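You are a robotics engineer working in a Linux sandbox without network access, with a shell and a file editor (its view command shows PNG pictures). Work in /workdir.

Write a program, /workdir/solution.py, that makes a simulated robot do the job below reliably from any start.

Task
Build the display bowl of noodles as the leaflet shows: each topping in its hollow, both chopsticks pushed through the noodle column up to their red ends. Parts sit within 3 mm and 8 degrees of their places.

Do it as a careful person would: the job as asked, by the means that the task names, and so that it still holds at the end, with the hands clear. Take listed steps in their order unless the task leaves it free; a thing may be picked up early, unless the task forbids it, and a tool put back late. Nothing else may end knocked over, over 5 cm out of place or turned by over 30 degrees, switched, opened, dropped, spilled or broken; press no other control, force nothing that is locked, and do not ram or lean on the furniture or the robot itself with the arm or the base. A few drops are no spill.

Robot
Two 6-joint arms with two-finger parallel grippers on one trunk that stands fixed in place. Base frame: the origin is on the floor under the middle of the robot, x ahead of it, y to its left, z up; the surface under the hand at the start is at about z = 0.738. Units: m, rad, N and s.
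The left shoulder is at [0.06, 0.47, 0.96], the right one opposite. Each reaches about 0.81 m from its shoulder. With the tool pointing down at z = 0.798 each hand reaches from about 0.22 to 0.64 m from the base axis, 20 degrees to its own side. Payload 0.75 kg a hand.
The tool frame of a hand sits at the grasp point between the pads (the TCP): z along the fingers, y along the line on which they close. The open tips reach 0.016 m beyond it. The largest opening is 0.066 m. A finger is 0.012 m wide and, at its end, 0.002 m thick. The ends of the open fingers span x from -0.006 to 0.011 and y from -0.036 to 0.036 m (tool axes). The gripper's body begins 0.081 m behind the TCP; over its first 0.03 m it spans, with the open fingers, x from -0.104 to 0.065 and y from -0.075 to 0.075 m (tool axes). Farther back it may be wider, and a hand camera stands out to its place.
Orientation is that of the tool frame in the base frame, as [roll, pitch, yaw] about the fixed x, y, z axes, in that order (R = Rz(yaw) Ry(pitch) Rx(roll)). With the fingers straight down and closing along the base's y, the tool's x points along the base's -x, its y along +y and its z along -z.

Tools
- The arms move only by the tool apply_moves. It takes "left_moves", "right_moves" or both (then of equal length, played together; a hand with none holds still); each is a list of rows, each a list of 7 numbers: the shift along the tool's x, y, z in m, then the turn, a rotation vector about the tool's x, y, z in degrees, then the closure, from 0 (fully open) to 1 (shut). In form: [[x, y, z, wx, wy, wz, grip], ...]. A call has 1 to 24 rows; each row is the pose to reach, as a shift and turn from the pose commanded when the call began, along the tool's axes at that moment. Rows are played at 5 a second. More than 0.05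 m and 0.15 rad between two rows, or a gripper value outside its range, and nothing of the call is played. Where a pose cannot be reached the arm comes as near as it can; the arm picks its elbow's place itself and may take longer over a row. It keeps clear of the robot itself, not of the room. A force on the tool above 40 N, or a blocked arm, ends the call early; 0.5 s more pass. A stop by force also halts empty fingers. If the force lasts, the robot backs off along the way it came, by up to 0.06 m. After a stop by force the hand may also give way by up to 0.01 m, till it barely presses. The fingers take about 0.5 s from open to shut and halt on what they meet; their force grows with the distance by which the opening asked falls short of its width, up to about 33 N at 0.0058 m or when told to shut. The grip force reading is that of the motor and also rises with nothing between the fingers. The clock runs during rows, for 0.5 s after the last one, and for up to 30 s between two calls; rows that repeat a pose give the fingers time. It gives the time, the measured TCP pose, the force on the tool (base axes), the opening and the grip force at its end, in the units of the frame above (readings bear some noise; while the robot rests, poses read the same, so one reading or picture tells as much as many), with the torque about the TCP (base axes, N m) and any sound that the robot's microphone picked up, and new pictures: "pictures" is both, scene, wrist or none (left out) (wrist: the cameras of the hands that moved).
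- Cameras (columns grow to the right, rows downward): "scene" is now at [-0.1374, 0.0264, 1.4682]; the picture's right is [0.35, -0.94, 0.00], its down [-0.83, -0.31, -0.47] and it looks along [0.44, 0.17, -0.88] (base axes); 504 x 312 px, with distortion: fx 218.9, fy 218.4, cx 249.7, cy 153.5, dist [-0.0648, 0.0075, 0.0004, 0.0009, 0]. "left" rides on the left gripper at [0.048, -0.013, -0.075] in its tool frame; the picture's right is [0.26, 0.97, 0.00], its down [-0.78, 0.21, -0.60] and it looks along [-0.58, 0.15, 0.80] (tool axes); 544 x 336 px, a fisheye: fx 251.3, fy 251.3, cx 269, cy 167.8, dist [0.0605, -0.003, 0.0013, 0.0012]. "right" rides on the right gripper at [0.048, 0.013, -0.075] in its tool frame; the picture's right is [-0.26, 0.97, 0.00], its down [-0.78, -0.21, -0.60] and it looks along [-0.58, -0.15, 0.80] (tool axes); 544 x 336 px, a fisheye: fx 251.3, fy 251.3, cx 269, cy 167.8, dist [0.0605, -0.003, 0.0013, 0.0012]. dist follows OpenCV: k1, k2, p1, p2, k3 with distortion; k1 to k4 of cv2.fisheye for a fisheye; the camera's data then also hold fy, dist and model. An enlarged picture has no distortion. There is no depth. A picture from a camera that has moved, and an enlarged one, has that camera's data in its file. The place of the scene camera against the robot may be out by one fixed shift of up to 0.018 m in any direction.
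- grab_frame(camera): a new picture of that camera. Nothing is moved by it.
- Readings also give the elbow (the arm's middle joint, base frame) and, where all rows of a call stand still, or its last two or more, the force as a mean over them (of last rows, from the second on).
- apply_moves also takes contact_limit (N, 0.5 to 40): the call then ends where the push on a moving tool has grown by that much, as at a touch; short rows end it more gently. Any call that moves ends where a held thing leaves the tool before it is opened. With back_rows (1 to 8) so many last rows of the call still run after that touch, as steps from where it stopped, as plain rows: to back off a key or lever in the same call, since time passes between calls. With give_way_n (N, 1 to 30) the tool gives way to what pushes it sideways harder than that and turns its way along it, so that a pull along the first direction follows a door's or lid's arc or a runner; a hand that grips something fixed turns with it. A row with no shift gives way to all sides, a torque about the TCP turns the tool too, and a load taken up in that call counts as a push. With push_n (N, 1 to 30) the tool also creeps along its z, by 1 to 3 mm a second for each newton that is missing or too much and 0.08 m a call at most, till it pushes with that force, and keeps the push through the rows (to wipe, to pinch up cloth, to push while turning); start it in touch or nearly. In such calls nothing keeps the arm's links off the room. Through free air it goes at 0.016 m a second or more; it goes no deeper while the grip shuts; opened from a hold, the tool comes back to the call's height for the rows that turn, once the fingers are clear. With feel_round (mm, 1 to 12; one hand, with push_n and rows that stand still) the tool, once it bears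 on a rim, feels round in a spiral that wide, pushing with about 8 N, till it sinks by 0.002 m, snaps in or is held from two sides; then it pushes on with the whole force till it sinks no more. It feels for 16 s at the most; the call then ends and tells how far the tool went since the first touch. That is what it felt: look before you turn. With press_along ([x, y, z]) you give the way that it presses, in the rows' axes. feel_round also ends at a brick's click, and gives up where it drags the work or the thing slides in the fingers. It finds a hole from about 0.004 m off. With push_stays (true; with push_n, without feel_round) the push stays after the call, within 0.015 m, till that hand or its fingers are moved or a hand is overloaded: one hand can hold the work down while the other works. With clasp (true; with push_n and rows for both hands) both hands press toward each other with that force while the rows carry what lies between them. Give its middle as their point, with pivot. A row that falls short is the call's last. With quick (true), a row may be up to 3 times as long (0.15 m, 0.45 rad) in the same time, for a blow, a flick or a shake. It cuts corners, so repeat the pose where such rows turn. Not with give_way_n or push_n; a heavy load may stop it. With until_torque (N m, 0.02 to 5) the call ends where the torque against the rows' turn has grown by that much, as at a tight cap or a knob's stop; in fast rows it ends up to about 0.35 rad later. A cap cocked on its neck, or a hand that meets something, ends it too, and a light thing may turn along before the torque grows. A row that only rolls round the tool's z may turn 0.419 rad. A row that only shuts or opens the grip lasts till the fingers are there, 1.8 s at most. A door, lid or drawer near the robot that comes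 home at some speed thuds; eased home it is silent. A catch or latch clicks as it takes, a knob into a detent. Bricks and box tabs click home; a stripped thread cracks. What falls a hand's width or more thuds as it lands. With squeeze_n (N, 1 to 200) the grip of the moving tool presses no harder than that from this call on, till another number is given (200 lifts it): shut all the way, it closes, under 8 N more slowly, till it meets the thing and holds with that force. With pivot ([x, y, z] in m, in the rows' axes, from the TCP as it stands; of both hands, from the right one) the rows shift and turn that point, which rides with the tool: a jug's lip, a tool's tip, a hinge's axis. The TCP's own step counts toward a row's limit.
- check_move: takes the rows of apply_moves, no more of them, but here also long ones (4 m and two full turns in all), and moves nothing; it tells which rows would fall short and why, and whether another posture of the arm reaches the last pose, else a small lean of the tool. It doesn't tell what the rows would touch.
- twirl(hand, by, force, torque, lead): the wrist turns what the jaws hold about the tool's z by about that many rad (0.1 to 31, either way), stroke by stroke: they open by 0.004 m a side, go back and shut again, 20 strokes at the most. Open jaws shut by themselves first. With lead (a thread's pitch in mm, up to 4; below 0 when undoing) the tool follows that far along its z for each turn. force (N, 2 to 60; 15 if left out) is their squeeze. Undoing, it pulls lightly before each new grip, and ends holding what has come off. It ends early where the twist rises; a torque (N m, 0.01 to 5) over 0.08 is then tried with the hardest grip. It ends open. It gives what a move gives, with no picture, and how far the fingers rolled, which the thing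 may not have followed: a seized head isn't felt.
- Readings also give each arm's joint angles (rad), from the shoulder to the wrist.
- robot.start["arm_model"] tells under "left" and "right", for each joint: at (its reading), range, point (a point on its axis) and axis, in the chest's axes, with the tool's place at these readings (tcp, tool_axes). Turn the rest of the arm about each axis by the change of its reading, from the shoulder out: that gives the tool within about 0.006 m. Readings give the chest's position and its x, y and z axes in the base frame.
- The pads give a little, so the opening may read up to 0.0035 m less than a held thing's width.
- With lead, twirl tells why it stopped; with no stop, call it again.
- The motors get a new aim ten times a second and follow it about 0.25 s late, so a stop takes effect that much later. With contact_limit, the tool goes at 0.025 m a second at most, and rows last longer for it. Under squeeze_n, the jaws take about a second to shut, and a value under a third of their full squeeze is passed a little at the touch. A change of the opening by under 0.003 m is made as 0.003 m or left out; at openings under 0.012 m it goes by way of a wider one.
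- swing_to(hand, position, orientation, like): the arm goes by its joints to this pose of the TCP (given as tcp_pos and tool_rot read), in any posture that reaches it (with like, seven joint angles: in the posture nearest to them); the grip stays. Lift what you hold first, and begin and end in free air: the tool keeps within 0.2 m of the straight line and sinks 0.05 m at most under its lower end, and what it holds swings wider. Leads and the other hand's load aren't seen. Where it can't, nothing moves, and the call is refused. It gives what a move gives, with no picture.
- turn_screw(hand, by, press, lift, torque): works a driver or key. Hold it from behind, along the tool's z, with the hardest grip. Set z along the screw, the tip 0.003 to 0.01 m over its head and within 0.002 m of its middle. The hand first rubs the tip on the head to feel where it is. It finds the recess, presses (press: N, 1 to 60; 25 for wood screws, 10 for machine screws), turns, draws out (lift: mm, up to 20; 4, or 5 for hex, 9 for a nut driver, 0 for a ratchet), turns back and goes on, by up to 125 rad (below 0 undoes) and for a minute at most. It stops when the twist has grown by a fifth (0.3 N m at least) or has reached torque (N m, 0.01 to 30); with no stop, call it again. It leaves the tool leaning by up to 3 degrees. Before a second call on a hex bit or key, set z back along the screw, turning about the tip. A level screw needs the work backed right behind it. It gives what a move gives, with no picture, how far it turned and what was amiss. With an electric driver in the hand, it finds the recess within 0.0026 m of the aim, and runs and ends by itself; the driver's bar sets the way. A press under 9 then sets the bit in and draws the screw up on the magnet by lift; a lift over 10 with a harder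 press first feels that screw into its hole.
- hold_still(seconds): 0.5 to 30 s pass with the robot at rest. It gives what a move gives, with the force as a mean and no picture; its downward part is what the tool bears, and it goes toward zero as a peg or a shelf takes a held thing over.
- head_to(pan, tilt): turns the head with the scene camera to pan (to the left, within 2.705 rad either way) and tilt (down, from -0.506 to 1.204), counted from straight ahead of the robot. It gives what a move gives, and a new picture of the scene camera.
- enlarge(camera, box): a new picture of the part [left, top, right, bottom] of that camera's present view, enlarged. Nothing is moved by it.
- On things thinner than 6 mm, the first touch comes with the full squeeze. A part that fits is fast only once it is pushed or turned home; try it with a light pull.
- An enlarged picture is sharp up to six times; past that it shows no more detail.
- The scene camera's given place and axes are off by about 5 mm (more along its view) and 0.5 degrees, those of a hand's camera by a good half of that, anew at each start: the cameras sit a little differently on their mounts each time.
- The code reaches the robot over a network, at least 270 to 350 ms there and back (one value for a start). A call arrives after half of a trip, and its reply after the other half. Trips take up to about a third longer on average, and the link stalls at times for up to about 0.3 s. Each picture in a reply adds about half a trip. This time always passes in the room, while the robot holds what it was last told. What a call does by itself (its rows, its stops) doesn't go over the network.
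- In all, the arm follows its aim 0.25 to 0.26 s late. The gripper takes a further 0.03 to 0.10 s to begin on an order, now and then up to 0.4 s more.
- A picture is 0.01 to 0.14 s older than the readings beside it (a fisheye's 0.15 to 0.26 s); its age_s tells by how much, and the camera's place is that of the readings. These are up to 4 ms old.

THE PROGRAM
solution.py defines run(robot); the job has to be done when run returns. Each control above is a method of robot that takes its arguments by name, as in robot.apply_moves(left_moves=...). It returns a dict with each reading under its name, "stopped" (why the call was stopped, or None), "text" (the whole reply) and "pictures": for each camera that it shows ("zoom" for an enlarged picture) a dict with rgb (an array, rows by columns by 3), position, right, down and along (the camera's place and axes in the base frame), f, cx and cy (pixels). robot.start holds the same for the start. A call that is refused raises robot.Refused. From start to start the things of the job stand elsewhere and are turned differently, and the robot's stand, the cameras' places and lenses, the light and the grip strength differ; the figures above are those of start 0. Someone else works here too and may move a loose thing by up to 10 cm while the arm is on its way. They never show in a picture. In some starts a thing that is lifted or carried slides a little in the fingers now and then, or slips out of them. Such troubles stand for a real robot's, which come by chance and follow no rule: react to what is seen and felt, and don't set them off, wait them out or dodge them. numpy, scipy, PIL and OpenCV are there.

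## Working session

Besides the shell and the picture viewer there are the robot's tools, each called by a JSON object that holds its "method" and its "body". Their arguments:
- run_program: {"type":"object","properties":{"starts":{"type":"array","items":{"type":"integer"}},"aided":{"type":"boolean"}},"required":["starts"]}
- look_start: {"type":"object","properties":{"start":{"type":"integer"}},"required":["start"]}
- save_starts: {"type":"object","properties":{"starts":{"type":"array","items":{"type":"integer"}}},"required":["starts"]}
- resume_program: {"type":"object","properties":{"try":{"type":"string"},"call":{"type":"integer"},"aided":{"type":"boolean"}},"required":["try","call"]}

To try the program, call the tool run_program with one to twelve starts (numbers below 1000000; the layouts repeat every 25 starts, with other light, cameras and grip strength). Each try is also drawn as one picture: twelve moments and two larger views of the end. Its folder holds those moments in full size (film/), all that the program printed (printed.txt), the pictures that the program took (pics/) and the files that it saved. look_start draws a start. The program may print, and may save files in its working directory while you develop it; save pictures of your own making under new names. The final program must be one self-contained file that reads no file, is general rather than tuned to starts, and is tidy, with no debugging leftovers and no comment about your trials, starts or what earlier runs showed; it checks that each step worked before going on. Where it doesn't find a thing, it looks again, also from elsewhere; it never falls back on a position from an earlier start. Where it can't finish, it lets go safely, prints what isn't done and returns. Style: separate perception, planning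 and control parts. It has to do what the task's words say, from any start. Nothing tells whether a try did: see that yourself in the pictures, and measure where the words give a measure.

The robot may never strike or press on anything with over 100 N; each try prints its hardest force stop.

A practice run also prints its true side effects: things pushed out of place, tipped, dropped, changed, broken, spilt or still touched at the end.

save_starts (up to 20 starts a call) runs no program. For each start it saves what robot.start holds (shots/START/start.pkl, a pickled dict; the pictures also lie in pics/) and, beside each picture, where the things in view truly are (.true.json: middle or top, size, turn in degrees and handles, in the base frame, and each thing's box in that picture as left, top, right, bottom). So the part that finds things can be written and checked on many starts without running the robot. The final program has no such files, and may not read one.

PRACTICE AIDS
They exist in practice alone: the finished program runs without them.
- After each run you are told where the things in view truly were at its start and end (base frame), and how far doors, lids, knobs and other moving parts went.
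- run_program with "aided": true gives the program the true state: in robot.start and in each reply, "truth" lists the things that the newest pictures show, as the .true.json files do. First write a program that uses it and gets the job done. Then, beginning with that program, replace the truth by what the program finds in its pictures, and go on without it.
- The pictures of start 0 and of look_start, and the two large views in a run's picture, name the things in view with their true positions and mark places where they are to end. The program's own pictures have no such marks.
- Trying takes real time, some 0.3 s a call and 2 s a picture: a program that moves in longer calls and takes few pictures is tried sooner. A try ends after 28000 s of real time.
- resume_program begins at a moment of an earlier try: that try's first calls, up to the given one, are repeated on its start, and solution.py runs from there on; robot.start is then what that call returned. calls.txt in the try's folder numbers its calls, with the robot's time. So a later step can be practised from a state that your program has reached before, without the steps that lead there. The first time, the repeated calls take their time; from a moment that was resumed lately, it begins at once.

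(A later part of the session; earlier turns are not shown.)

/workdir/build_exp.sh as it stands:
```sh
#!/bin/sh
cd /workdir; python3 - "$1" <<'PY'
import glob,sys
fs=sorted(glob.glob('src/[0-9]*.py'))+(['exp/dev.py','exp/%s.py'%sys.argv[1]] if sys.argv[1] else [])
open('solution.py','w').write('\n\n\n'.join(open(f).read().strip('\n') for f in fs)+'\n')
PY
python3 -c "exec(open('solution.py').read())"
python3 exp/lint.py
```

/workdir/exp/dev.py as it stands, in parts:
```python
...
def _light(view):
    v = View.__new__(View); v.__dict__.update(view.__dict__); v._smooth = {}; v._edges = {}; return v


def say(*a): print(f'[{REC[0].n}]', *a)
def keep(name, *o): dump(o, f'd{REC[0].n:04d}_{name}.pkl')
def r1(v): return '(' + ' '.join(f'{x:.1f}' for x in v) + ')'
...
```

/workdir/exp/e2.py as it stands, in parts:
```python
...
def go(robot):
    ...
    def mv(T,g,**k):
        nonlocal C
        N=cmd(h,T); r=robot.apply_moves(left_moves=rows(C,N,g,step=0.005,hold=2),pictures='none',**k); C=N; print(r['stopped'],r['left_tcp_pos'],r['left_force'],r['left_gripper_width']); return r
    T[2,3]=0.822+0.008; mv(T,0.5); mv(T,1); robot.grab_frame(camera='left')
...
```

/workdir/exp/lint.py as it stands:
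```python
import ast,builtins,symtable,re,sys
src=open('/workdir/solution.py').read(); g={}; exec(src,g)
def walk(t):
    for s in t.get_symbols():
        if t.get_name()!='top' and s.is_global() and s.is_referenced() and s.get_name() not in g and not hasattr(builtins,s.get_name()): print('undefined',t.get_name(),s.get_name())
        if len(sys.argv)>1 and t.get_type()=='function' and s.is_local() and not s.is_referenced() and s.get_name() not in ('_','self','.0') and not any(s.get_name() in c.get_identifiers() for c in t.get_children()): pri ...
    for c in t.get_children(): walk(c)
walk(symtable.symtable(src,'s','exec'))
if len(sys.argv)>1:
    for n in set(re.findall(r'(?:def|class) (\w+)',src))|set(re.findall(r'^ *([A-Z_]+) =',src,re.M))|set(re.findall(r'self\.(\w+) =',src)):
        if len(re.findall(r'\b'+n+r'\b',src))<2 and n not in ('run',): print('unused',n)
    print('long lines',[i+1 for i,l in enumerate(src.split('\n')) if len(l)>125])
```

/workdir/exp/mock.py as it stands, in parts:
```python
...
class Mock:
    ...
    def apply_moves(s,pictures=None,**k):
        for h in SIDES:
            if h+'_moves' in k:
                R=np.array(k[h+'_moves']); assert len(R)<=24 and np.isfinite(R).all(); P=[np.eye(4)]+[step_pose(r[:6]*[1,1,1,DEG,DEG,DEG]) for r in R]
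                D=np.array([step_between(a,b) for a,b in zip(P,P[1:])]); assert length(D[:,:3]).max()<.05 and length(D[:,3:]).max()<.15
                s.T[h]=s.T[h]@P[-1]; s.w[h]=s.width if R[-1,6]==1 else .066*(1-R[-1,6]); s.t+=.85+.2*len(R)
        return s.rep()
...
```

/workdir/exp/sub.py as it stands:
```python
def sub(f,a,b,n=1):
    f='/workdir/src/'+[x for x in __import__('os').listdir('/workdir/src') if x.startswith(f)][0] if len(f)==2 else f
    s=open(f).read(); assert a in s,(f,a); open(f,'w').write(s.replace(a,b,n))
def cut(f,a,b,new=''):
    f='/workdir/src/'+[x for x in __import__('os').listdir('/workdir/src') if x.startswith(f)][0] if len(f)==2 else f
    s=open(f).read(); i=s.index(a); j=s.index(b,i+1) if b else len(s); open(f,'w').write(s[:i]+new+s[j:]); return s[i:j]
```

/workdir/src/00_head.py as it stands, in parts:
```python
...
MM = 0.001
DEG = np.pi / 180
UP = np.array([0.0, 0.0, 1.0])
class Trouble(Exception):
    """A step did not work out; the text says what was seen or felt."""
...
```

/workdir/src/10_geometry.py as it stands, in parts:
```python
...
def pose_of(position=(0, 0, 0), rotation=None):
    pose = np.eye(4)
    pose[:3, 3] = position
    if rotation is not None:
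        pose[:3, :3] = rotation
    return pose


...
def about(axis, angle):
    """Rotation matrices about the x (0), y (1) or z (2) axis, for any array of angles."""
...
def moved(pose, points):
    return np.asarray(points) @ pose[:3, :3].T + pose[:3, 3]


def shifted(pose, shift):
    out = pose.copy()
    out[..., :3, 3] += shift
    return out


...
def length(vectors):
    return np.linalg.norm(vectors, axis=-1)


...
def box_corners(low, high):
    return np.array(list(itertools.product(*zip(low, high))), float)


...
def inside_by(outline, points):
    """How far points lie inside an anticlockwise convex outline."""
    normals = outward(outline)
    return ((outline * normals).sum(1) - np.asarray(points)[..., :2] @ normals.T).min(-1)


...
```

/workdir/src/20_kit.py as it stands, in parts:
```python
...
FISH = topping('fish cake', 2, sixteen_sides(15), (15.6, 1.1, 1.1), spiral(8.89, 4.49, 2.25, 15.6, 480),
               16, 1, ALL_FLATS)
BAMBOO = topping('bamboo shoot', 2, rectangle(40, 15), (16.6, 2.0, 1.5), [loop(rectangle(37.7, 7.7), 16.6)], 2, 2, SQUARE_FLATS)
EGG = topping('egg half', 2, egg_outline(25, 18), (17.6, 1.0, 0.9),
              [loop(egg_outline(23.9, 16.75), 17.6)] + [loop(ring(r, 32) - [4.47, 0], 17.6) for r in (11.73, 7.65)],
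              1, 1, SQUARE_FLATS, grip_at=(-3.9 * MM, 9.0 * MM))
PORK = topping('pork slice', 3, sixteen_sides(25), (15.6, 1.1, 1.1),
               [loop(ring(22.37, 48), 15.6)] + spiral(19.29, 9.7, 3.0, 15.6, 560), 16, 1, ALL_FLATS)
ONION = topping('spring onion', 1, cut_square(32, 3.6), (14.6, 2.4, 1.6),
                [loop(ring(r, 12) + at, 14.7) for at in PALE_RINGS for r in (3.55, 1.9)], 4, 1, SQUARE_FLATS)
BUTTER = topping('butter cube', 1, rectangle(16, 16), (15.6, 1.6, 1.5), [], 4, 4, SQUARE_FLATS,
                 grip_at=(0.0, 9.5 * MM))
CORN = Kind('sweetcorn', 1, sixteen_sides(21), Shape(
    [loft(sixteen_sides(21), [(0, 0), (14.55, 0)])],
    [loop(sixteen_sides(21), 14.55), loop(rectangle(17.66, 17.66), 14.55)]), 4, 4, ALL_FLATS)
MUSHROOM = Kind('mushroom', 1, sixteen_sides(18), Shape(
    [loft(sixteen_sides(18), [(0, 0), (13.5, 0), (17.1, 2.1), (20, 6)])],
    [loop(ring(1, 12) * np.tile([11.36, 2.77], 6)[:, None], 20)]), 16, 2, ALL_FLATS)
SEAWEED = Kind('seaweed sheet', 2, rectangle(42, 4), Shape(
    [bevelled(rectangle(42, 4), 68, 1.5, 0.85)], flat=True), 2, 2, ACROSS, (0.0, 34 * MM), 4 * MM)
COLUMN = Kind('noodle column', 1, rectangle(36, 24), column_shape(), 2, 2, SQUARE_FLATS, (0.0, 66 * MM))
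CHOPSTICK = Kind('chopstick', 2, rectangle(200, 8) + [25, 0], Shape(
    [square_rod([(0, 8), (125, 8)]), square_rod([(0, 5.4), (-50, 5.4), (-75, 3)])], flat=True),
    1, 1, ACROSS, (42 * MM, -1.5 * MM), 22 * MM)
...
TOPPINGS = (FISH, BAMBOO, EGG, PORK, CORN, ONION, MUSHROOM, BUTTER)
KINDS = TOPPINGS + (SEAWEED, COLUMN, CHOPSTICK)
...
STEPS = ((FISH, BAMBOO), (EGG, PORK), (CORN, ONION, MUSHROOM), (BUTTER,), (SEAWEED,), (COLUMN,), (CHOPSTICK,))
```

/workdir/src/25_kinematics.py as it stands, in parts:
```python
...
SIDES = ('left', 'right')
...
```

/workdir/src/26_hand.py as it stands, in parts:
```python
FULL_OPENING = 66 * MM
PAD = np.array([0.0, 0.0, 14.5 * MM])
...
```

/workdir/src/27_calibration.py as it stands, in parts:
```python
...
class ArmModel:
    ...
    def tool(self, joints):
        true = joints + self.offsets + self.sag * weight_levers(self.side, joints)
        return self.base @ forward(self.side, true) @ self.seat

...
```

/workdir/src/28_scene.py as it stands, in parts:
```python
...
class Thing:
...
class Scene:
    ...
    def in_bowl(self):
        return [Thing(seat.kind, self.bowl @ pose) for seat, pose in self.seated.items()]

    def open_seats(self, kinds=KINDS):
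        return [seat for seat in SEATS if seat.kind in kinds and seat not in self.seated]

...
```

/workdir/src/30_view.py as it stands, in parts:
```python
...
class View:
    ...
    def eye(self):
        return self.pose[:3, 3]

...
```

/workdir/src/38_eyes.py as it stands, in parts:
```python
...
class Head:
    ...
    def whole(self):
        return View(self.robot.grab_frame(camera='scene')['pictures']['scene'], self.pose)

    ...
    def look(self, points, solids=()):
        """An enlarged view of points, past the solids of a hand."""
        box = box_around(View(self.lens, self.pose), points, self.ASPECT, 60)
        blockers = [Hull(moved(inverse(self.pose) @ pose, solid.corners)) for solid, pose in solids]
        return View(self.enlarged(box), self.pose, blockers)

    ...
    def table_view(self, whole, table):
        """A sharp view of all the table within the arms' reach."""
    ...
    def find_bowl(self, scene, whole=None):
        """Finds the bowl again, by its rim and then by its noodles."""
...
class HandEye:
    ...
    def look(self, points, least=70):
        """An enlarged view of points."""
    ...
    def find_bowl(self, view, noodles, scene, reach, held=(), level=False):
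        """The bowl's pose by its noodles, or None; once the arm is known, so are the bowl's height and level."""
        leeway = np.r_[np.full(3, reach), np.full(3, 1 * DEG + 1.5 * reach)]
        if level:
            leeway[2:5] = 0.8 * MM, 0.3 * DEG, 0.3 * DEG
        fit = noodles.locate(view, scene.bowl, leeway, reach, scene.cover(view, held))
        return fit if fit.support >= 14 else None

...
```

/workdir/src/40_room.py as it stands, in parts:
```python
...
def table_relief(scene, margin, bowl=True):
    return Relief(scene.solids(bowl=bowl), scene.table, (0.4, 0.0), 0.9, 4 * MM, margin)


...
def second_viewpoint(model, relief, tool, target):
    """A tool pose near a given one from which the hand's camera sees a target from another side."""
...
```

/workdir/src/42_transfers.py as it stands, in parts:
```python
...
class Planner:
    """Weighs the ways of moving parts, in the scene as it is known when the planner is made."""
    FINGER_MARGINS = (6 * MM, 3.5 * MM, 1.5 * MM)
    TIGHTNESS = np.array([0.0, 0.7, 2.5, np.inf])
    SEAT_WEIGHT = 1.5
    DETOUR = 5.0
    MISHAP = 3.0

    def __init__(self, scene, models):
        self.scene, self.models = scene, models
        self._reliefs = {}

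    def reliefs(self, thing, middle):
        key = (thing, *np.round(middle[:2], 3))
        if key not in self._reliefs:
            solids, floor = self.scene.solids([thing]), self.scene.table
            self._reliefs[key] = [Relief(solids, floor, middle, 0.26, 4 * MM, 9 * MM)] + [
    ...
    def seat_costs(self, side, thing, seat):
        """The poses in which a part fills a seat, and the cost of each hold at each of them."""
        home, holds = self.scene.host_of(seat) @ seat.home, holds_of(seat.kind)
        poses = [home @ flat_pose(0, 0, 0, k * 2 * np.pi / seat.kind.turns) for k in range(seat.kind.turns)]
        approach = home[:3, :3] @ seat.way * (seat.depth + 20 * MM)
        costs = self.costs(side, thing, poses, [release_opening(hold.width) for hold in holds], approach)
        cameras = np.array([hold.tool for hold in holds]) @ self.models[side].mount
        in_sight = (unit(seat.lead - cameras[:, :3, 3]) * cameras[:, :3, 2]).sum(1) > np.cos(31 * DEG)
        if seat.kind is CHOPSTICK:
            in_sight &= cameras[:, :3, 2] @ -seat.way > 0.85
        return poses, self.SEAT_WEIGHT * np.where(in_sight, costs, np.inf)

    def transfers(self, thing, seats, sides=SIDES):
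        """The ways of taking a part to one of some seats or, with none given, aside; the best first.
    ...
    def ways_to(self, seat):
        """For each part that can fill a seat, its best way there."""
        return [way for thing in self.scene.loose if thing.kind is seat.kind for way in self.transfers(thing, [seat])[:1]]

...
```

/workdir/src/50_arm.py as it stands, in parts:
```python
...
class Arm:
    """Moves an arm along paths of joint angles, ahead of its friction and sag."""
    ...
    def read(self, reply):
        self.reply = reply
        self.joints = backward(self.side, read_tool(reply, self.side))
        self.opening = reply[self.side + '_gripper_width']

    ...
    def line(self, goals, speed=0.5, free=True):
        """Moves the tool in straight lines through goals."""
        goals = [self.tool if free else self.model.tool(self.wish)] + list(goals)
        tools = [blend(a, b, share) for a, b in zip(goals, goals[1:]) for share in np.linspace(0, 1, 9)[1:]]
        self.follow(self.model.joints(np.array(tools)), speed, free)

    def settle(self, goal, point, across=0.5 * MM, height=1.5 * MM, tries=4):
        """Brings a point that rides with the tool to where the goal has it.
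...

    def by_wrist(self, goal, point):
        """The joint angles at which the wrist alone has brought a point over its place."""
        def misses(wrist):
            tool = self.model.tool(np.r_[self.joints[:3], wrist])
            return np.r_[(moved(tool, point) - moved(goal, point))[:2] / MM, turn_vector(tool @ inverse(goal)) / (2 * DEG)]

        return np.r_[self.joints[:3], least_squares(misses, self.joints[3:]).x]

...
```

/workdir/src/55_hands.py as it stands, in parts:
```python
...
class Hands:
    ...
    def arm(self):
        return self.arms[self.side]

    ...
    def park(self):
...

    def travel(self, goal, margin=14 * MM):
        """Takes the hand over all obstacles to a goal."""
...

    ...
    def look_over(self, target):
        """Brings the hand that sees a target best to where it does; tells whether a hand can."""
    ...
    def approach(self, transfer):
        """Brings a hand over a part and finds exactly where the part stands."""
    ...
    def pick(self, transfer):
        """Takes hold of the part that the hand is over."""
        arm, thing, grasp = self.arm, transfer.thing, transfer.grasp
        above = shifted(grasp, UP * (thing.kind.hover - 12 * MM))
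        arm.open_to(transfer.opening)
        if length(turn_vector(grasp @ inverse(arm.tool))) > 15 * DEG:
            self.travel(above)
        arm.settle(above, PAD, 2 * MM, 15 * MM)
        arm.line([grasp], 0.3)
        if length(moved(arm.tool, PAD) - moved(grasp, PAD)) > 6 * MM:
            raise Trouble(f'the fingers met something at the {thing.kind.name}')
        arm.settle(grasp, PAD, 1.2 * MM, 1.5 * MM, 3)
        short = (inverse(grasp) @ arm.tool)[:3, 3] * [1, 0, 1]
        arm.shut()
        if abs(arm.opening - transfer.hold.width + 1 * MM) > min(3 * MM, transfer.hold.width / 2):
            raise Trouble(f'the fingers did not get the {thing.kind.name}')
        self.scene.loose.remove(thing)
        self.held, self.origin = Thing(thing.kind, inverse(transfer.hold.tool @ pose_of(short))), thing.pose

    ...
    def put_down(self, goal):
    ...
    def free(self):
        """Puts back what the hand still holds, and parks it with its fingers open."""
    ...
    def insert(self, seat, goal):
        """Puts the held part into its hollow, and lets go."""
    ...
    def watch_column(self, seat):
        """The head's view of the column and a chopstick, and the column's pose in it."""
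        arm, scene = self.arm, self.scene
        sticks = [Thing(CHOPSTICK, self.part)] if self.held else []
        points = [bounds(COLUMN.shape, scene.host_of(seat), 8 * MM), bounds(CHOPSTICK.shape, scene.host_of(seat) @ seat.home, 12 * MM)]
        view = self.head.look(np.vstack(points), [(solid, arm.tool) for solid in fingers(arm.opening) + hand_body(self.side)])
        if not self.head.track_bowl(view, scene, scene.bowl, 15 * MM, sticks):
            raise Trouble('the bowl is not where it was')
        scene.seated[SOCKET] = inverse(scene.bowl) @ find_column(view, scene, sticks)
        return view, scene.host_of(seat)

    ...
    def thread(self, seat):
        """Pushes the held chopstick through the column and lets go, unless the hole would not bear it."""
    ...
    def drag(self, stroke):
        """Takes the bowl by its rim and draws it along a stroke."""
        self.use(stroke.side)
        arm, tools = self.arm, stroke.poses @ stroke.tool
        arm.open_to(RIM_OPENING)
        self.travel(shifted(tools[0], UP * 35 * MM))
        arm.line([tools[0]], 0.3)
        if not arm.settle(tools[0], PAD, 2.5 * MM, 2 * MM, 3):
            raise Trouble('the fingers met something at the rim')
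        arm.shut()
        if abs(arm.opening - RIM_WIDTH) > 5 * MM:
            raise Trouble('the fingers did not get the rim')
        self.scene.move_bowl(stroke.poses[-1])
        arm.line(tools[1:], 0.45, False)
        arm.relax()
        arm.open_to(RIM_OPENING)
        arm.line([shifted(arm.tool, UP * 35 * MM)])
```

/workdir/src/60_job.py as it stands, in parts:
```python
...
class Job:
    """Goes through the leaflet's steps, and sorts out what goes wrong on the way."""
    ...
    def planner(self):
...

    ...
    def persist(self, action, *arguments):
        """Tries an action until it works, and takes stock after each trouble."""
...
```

```bash
cd /workdir && cp -r src src_027 && python3 - <<'E'
import sys; sys.path.insert(0,'exp')
from sub import *
sub('50','''    def by_wrist(self''','''    def lower_to(self, goal):
        """Lowers the fingers to a goal, the last bit by itself; tells whether they got there."""
        for height, slack in ((13 * MM, 14 * MM), (0, 6.5 * MM)):
            stage = shifted(goal, UP * height)
            self.line([stage], 0.3)
            if length(moved(self.tool, PAD) - moved(stage, PAD)) > slack:
                return False
        self.settle(goal, PAD, 1.2 * MM, 1.5 * MM, 3)
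        return True

    def by_wrist(self''')
sub('55','''        arm.line([grasp], 0.3)
        if length(moved(arm.tool, PAD) - moved(grasp, PAD)) > 6 * MM:
            raise Trouble(f'the fingers met something at the {thing.kind.name}')
        arm.settle(grasp, PAD, 1.2 * MM, 1.5 * MM, 3)
''','''        if not arm.lower_to(grasp):
            raise Trouble(f'the fingers met something at the {thing.kind.name}')
''')
sub('55','''        arm.line([tools[0]], 0.3)
        if not arm.settle(tools[0], PAD, 2.5 * MM, 2 * MM, 3):
''','''        if not arm.lower_to(tools[0]):
''')
sub('42','''        return poses, self.SEAT_WEIGHT''','''        if seat.kind is COLUMN:
            costs += self.HIDDEN_FOOT * (inside_by(COLUMN.outline * MM, cameras[:, :3, 3]) > -15 * MM)
        return poses, self.SEAT_WEIGHT''')
sub('42','''    MISHAP = 3.0
''','''    MISHAP = 3.0
    HIDDEN_FOOT = 2.0
''')
E
cat > exp/drop.py <<'E'
_play0 = Arm.play
def _dropping(self, aims):
    k = getattr(self, 'drop', None)
    if k is None or len(aims) < 5: return _play0(self, aims)
    self.drop = None
    k = min(k if k >= 1 else int(round(k * len(aims))), len(aims) - 1)
    aims = (list(aims) + [aims[-1]])[:k + 2]
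    rows = self.rows(np.array(aims))
    for row in rows[k:]: row[6] = float(max(0, 1 - max(self.opening + 0.010, 0.016) / FULL_OPENING))
    self.read(self.robot.apply_moves(**{self.side + '_moves': rows}, pictures='none')); self.aim = aims[-1]
    say('  DROPPED row', k, r1(self.tool[:3, 3] * 1e3))
    _play0(self, [self.aim] * 3)
    self.wish = self.joints
    return 'injected: the held thing left the tool'
Arm.play = _dropping
E
cat > exp/x8.py <<'E'
exec(open('/workdir/exp/drop.py').read())
NAMES = {FISH: 'fish', BAMBOO: 'bamboo', EGG: 'egg', PORK: 'pork', CORN: 'corn', ONION: 'onion', MUSHROOM: 'mushroom', BUTTER: 'butter', SEAWEED: 'seaweed sheet', COLUMN: 'column', CHOPSTICK: 'chopstick'}
def experiment(robot):
    rng = np.random.default_rng(int(robot.start['left_tcp_pos'][0] * 1e4))
    job = Job(robot); h = job.hands; scene = job.scene
    for side in SIDES: job.persist(h.calibrate, side)
    job.persist(job.search, KINDS)
    while job.persist(job.bring_bowl): pass
    def sweep():
        n0 = len(robot.log); whole = h.head.whole(); bv = h.head.find_bowl(scene, whole); view = h.head.table_view(whole, scene.table)
        tr = {(t['name'], tuple(t['centre'])): t for e in robot.log[n0:] for t in e[3].get('truth', []) if 'centre' in t}
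        return bv, view, tr
    h.park(); _, _, known = sweep()
    off = scene.bowl[:3, 3] - UP * 0.0288 - next(t['centre'] for t in known.values() if 'bowl' in t['name'])
    say('offset', off * 1e3, sorted({k[0] for k in known}))
    skipped = []
    for kinds in STEPS:
        for seat in scene.open_seats(kinds):
            kind = seat.kind
            drop = rng.random() < (0.35 if kind in TOPPINGS[:-1] else 0.7 if kind is SEAWEED else 1)
            for attempt in range(2):
                ways = [w for w in job.planner().ways_to(seat) if w.thing not in skipped]
                if not ways: say('NO WAY', kind.name); break
                t = min(ways, key=lambda w: w.cost)
                _pick = h.pick
                def pick(tr):
                    _pick(tr)
                    if drop: h.arm.drop = int(rng.integers(2, 6)) if rng.random() < 0.6 else rng.uniform(0.3, 0.99)
                Hands_pick = pick
                try:
                    h.approach(t); t = job.planner().transfers(t.thing, [seat], [t.side])[0]; pick(t)
                    if t.seat is None: h.put_down(t.goal); continue
                    h.thread(seat) if kind is CHOPSTICK else h.insert(seat, t.goal)
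                    break
                except (Trouble, IndexError) as e:
                    say('TROUBLE', e); h.arm.drop = None
                    last = h.held and h.part
                    h.free()
                    if 'left the tool' not in str(e): break
                    bv, view, tr = sweep()
                    old = [th.middle - off for th in scene.loose + scene.in_bowl() if th.kind is kind]
                    new = [v for k, v in tr.items() if NAMES[kind] in k[0] and 'rest' not in k[0] and k not in known and all(length(o - v['centre']) > 0.012 for o in old)]
                    known = tr
                    say('FELL', kind.name, new)
                    views = []
                    if new:
                        target = np.array(new[0]['centre']) + off
                        if h.look_over(target):
                            for k in range(2):
                                if k: h.travel(second_viewpoint(h.arm.model, table_relief(scene, 25 * MM), h.arm.tool, target), 20 * MM)
                                views.append(h.eye.look(target + box_corners(*np.outer([-1, 1], [kind.shape.radius + 0.03] * 2 + [0.01]))))
                    keep('fell', kind, new, off, last, _light(bv), _light(view), [_light(v) for v in views], scene, h.head.noodles, h.models, [scene.loose.index(s) for s in skipped])
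                    if new:
                        d = new[0]; tilt = d.get('tilt', 0) * DEG
                        pose = pose_of(target, about(2, d['yaw'] * DEG) @ about(0, tilt)) @ pose_of(-kind.shape.middle)
                        skipped.append(Thing(kind, pose)); scene.loose.append(skipped[-1])
                    break
    print('Done')
E
./build_exp.sh x8
```

```text
(no output)
```

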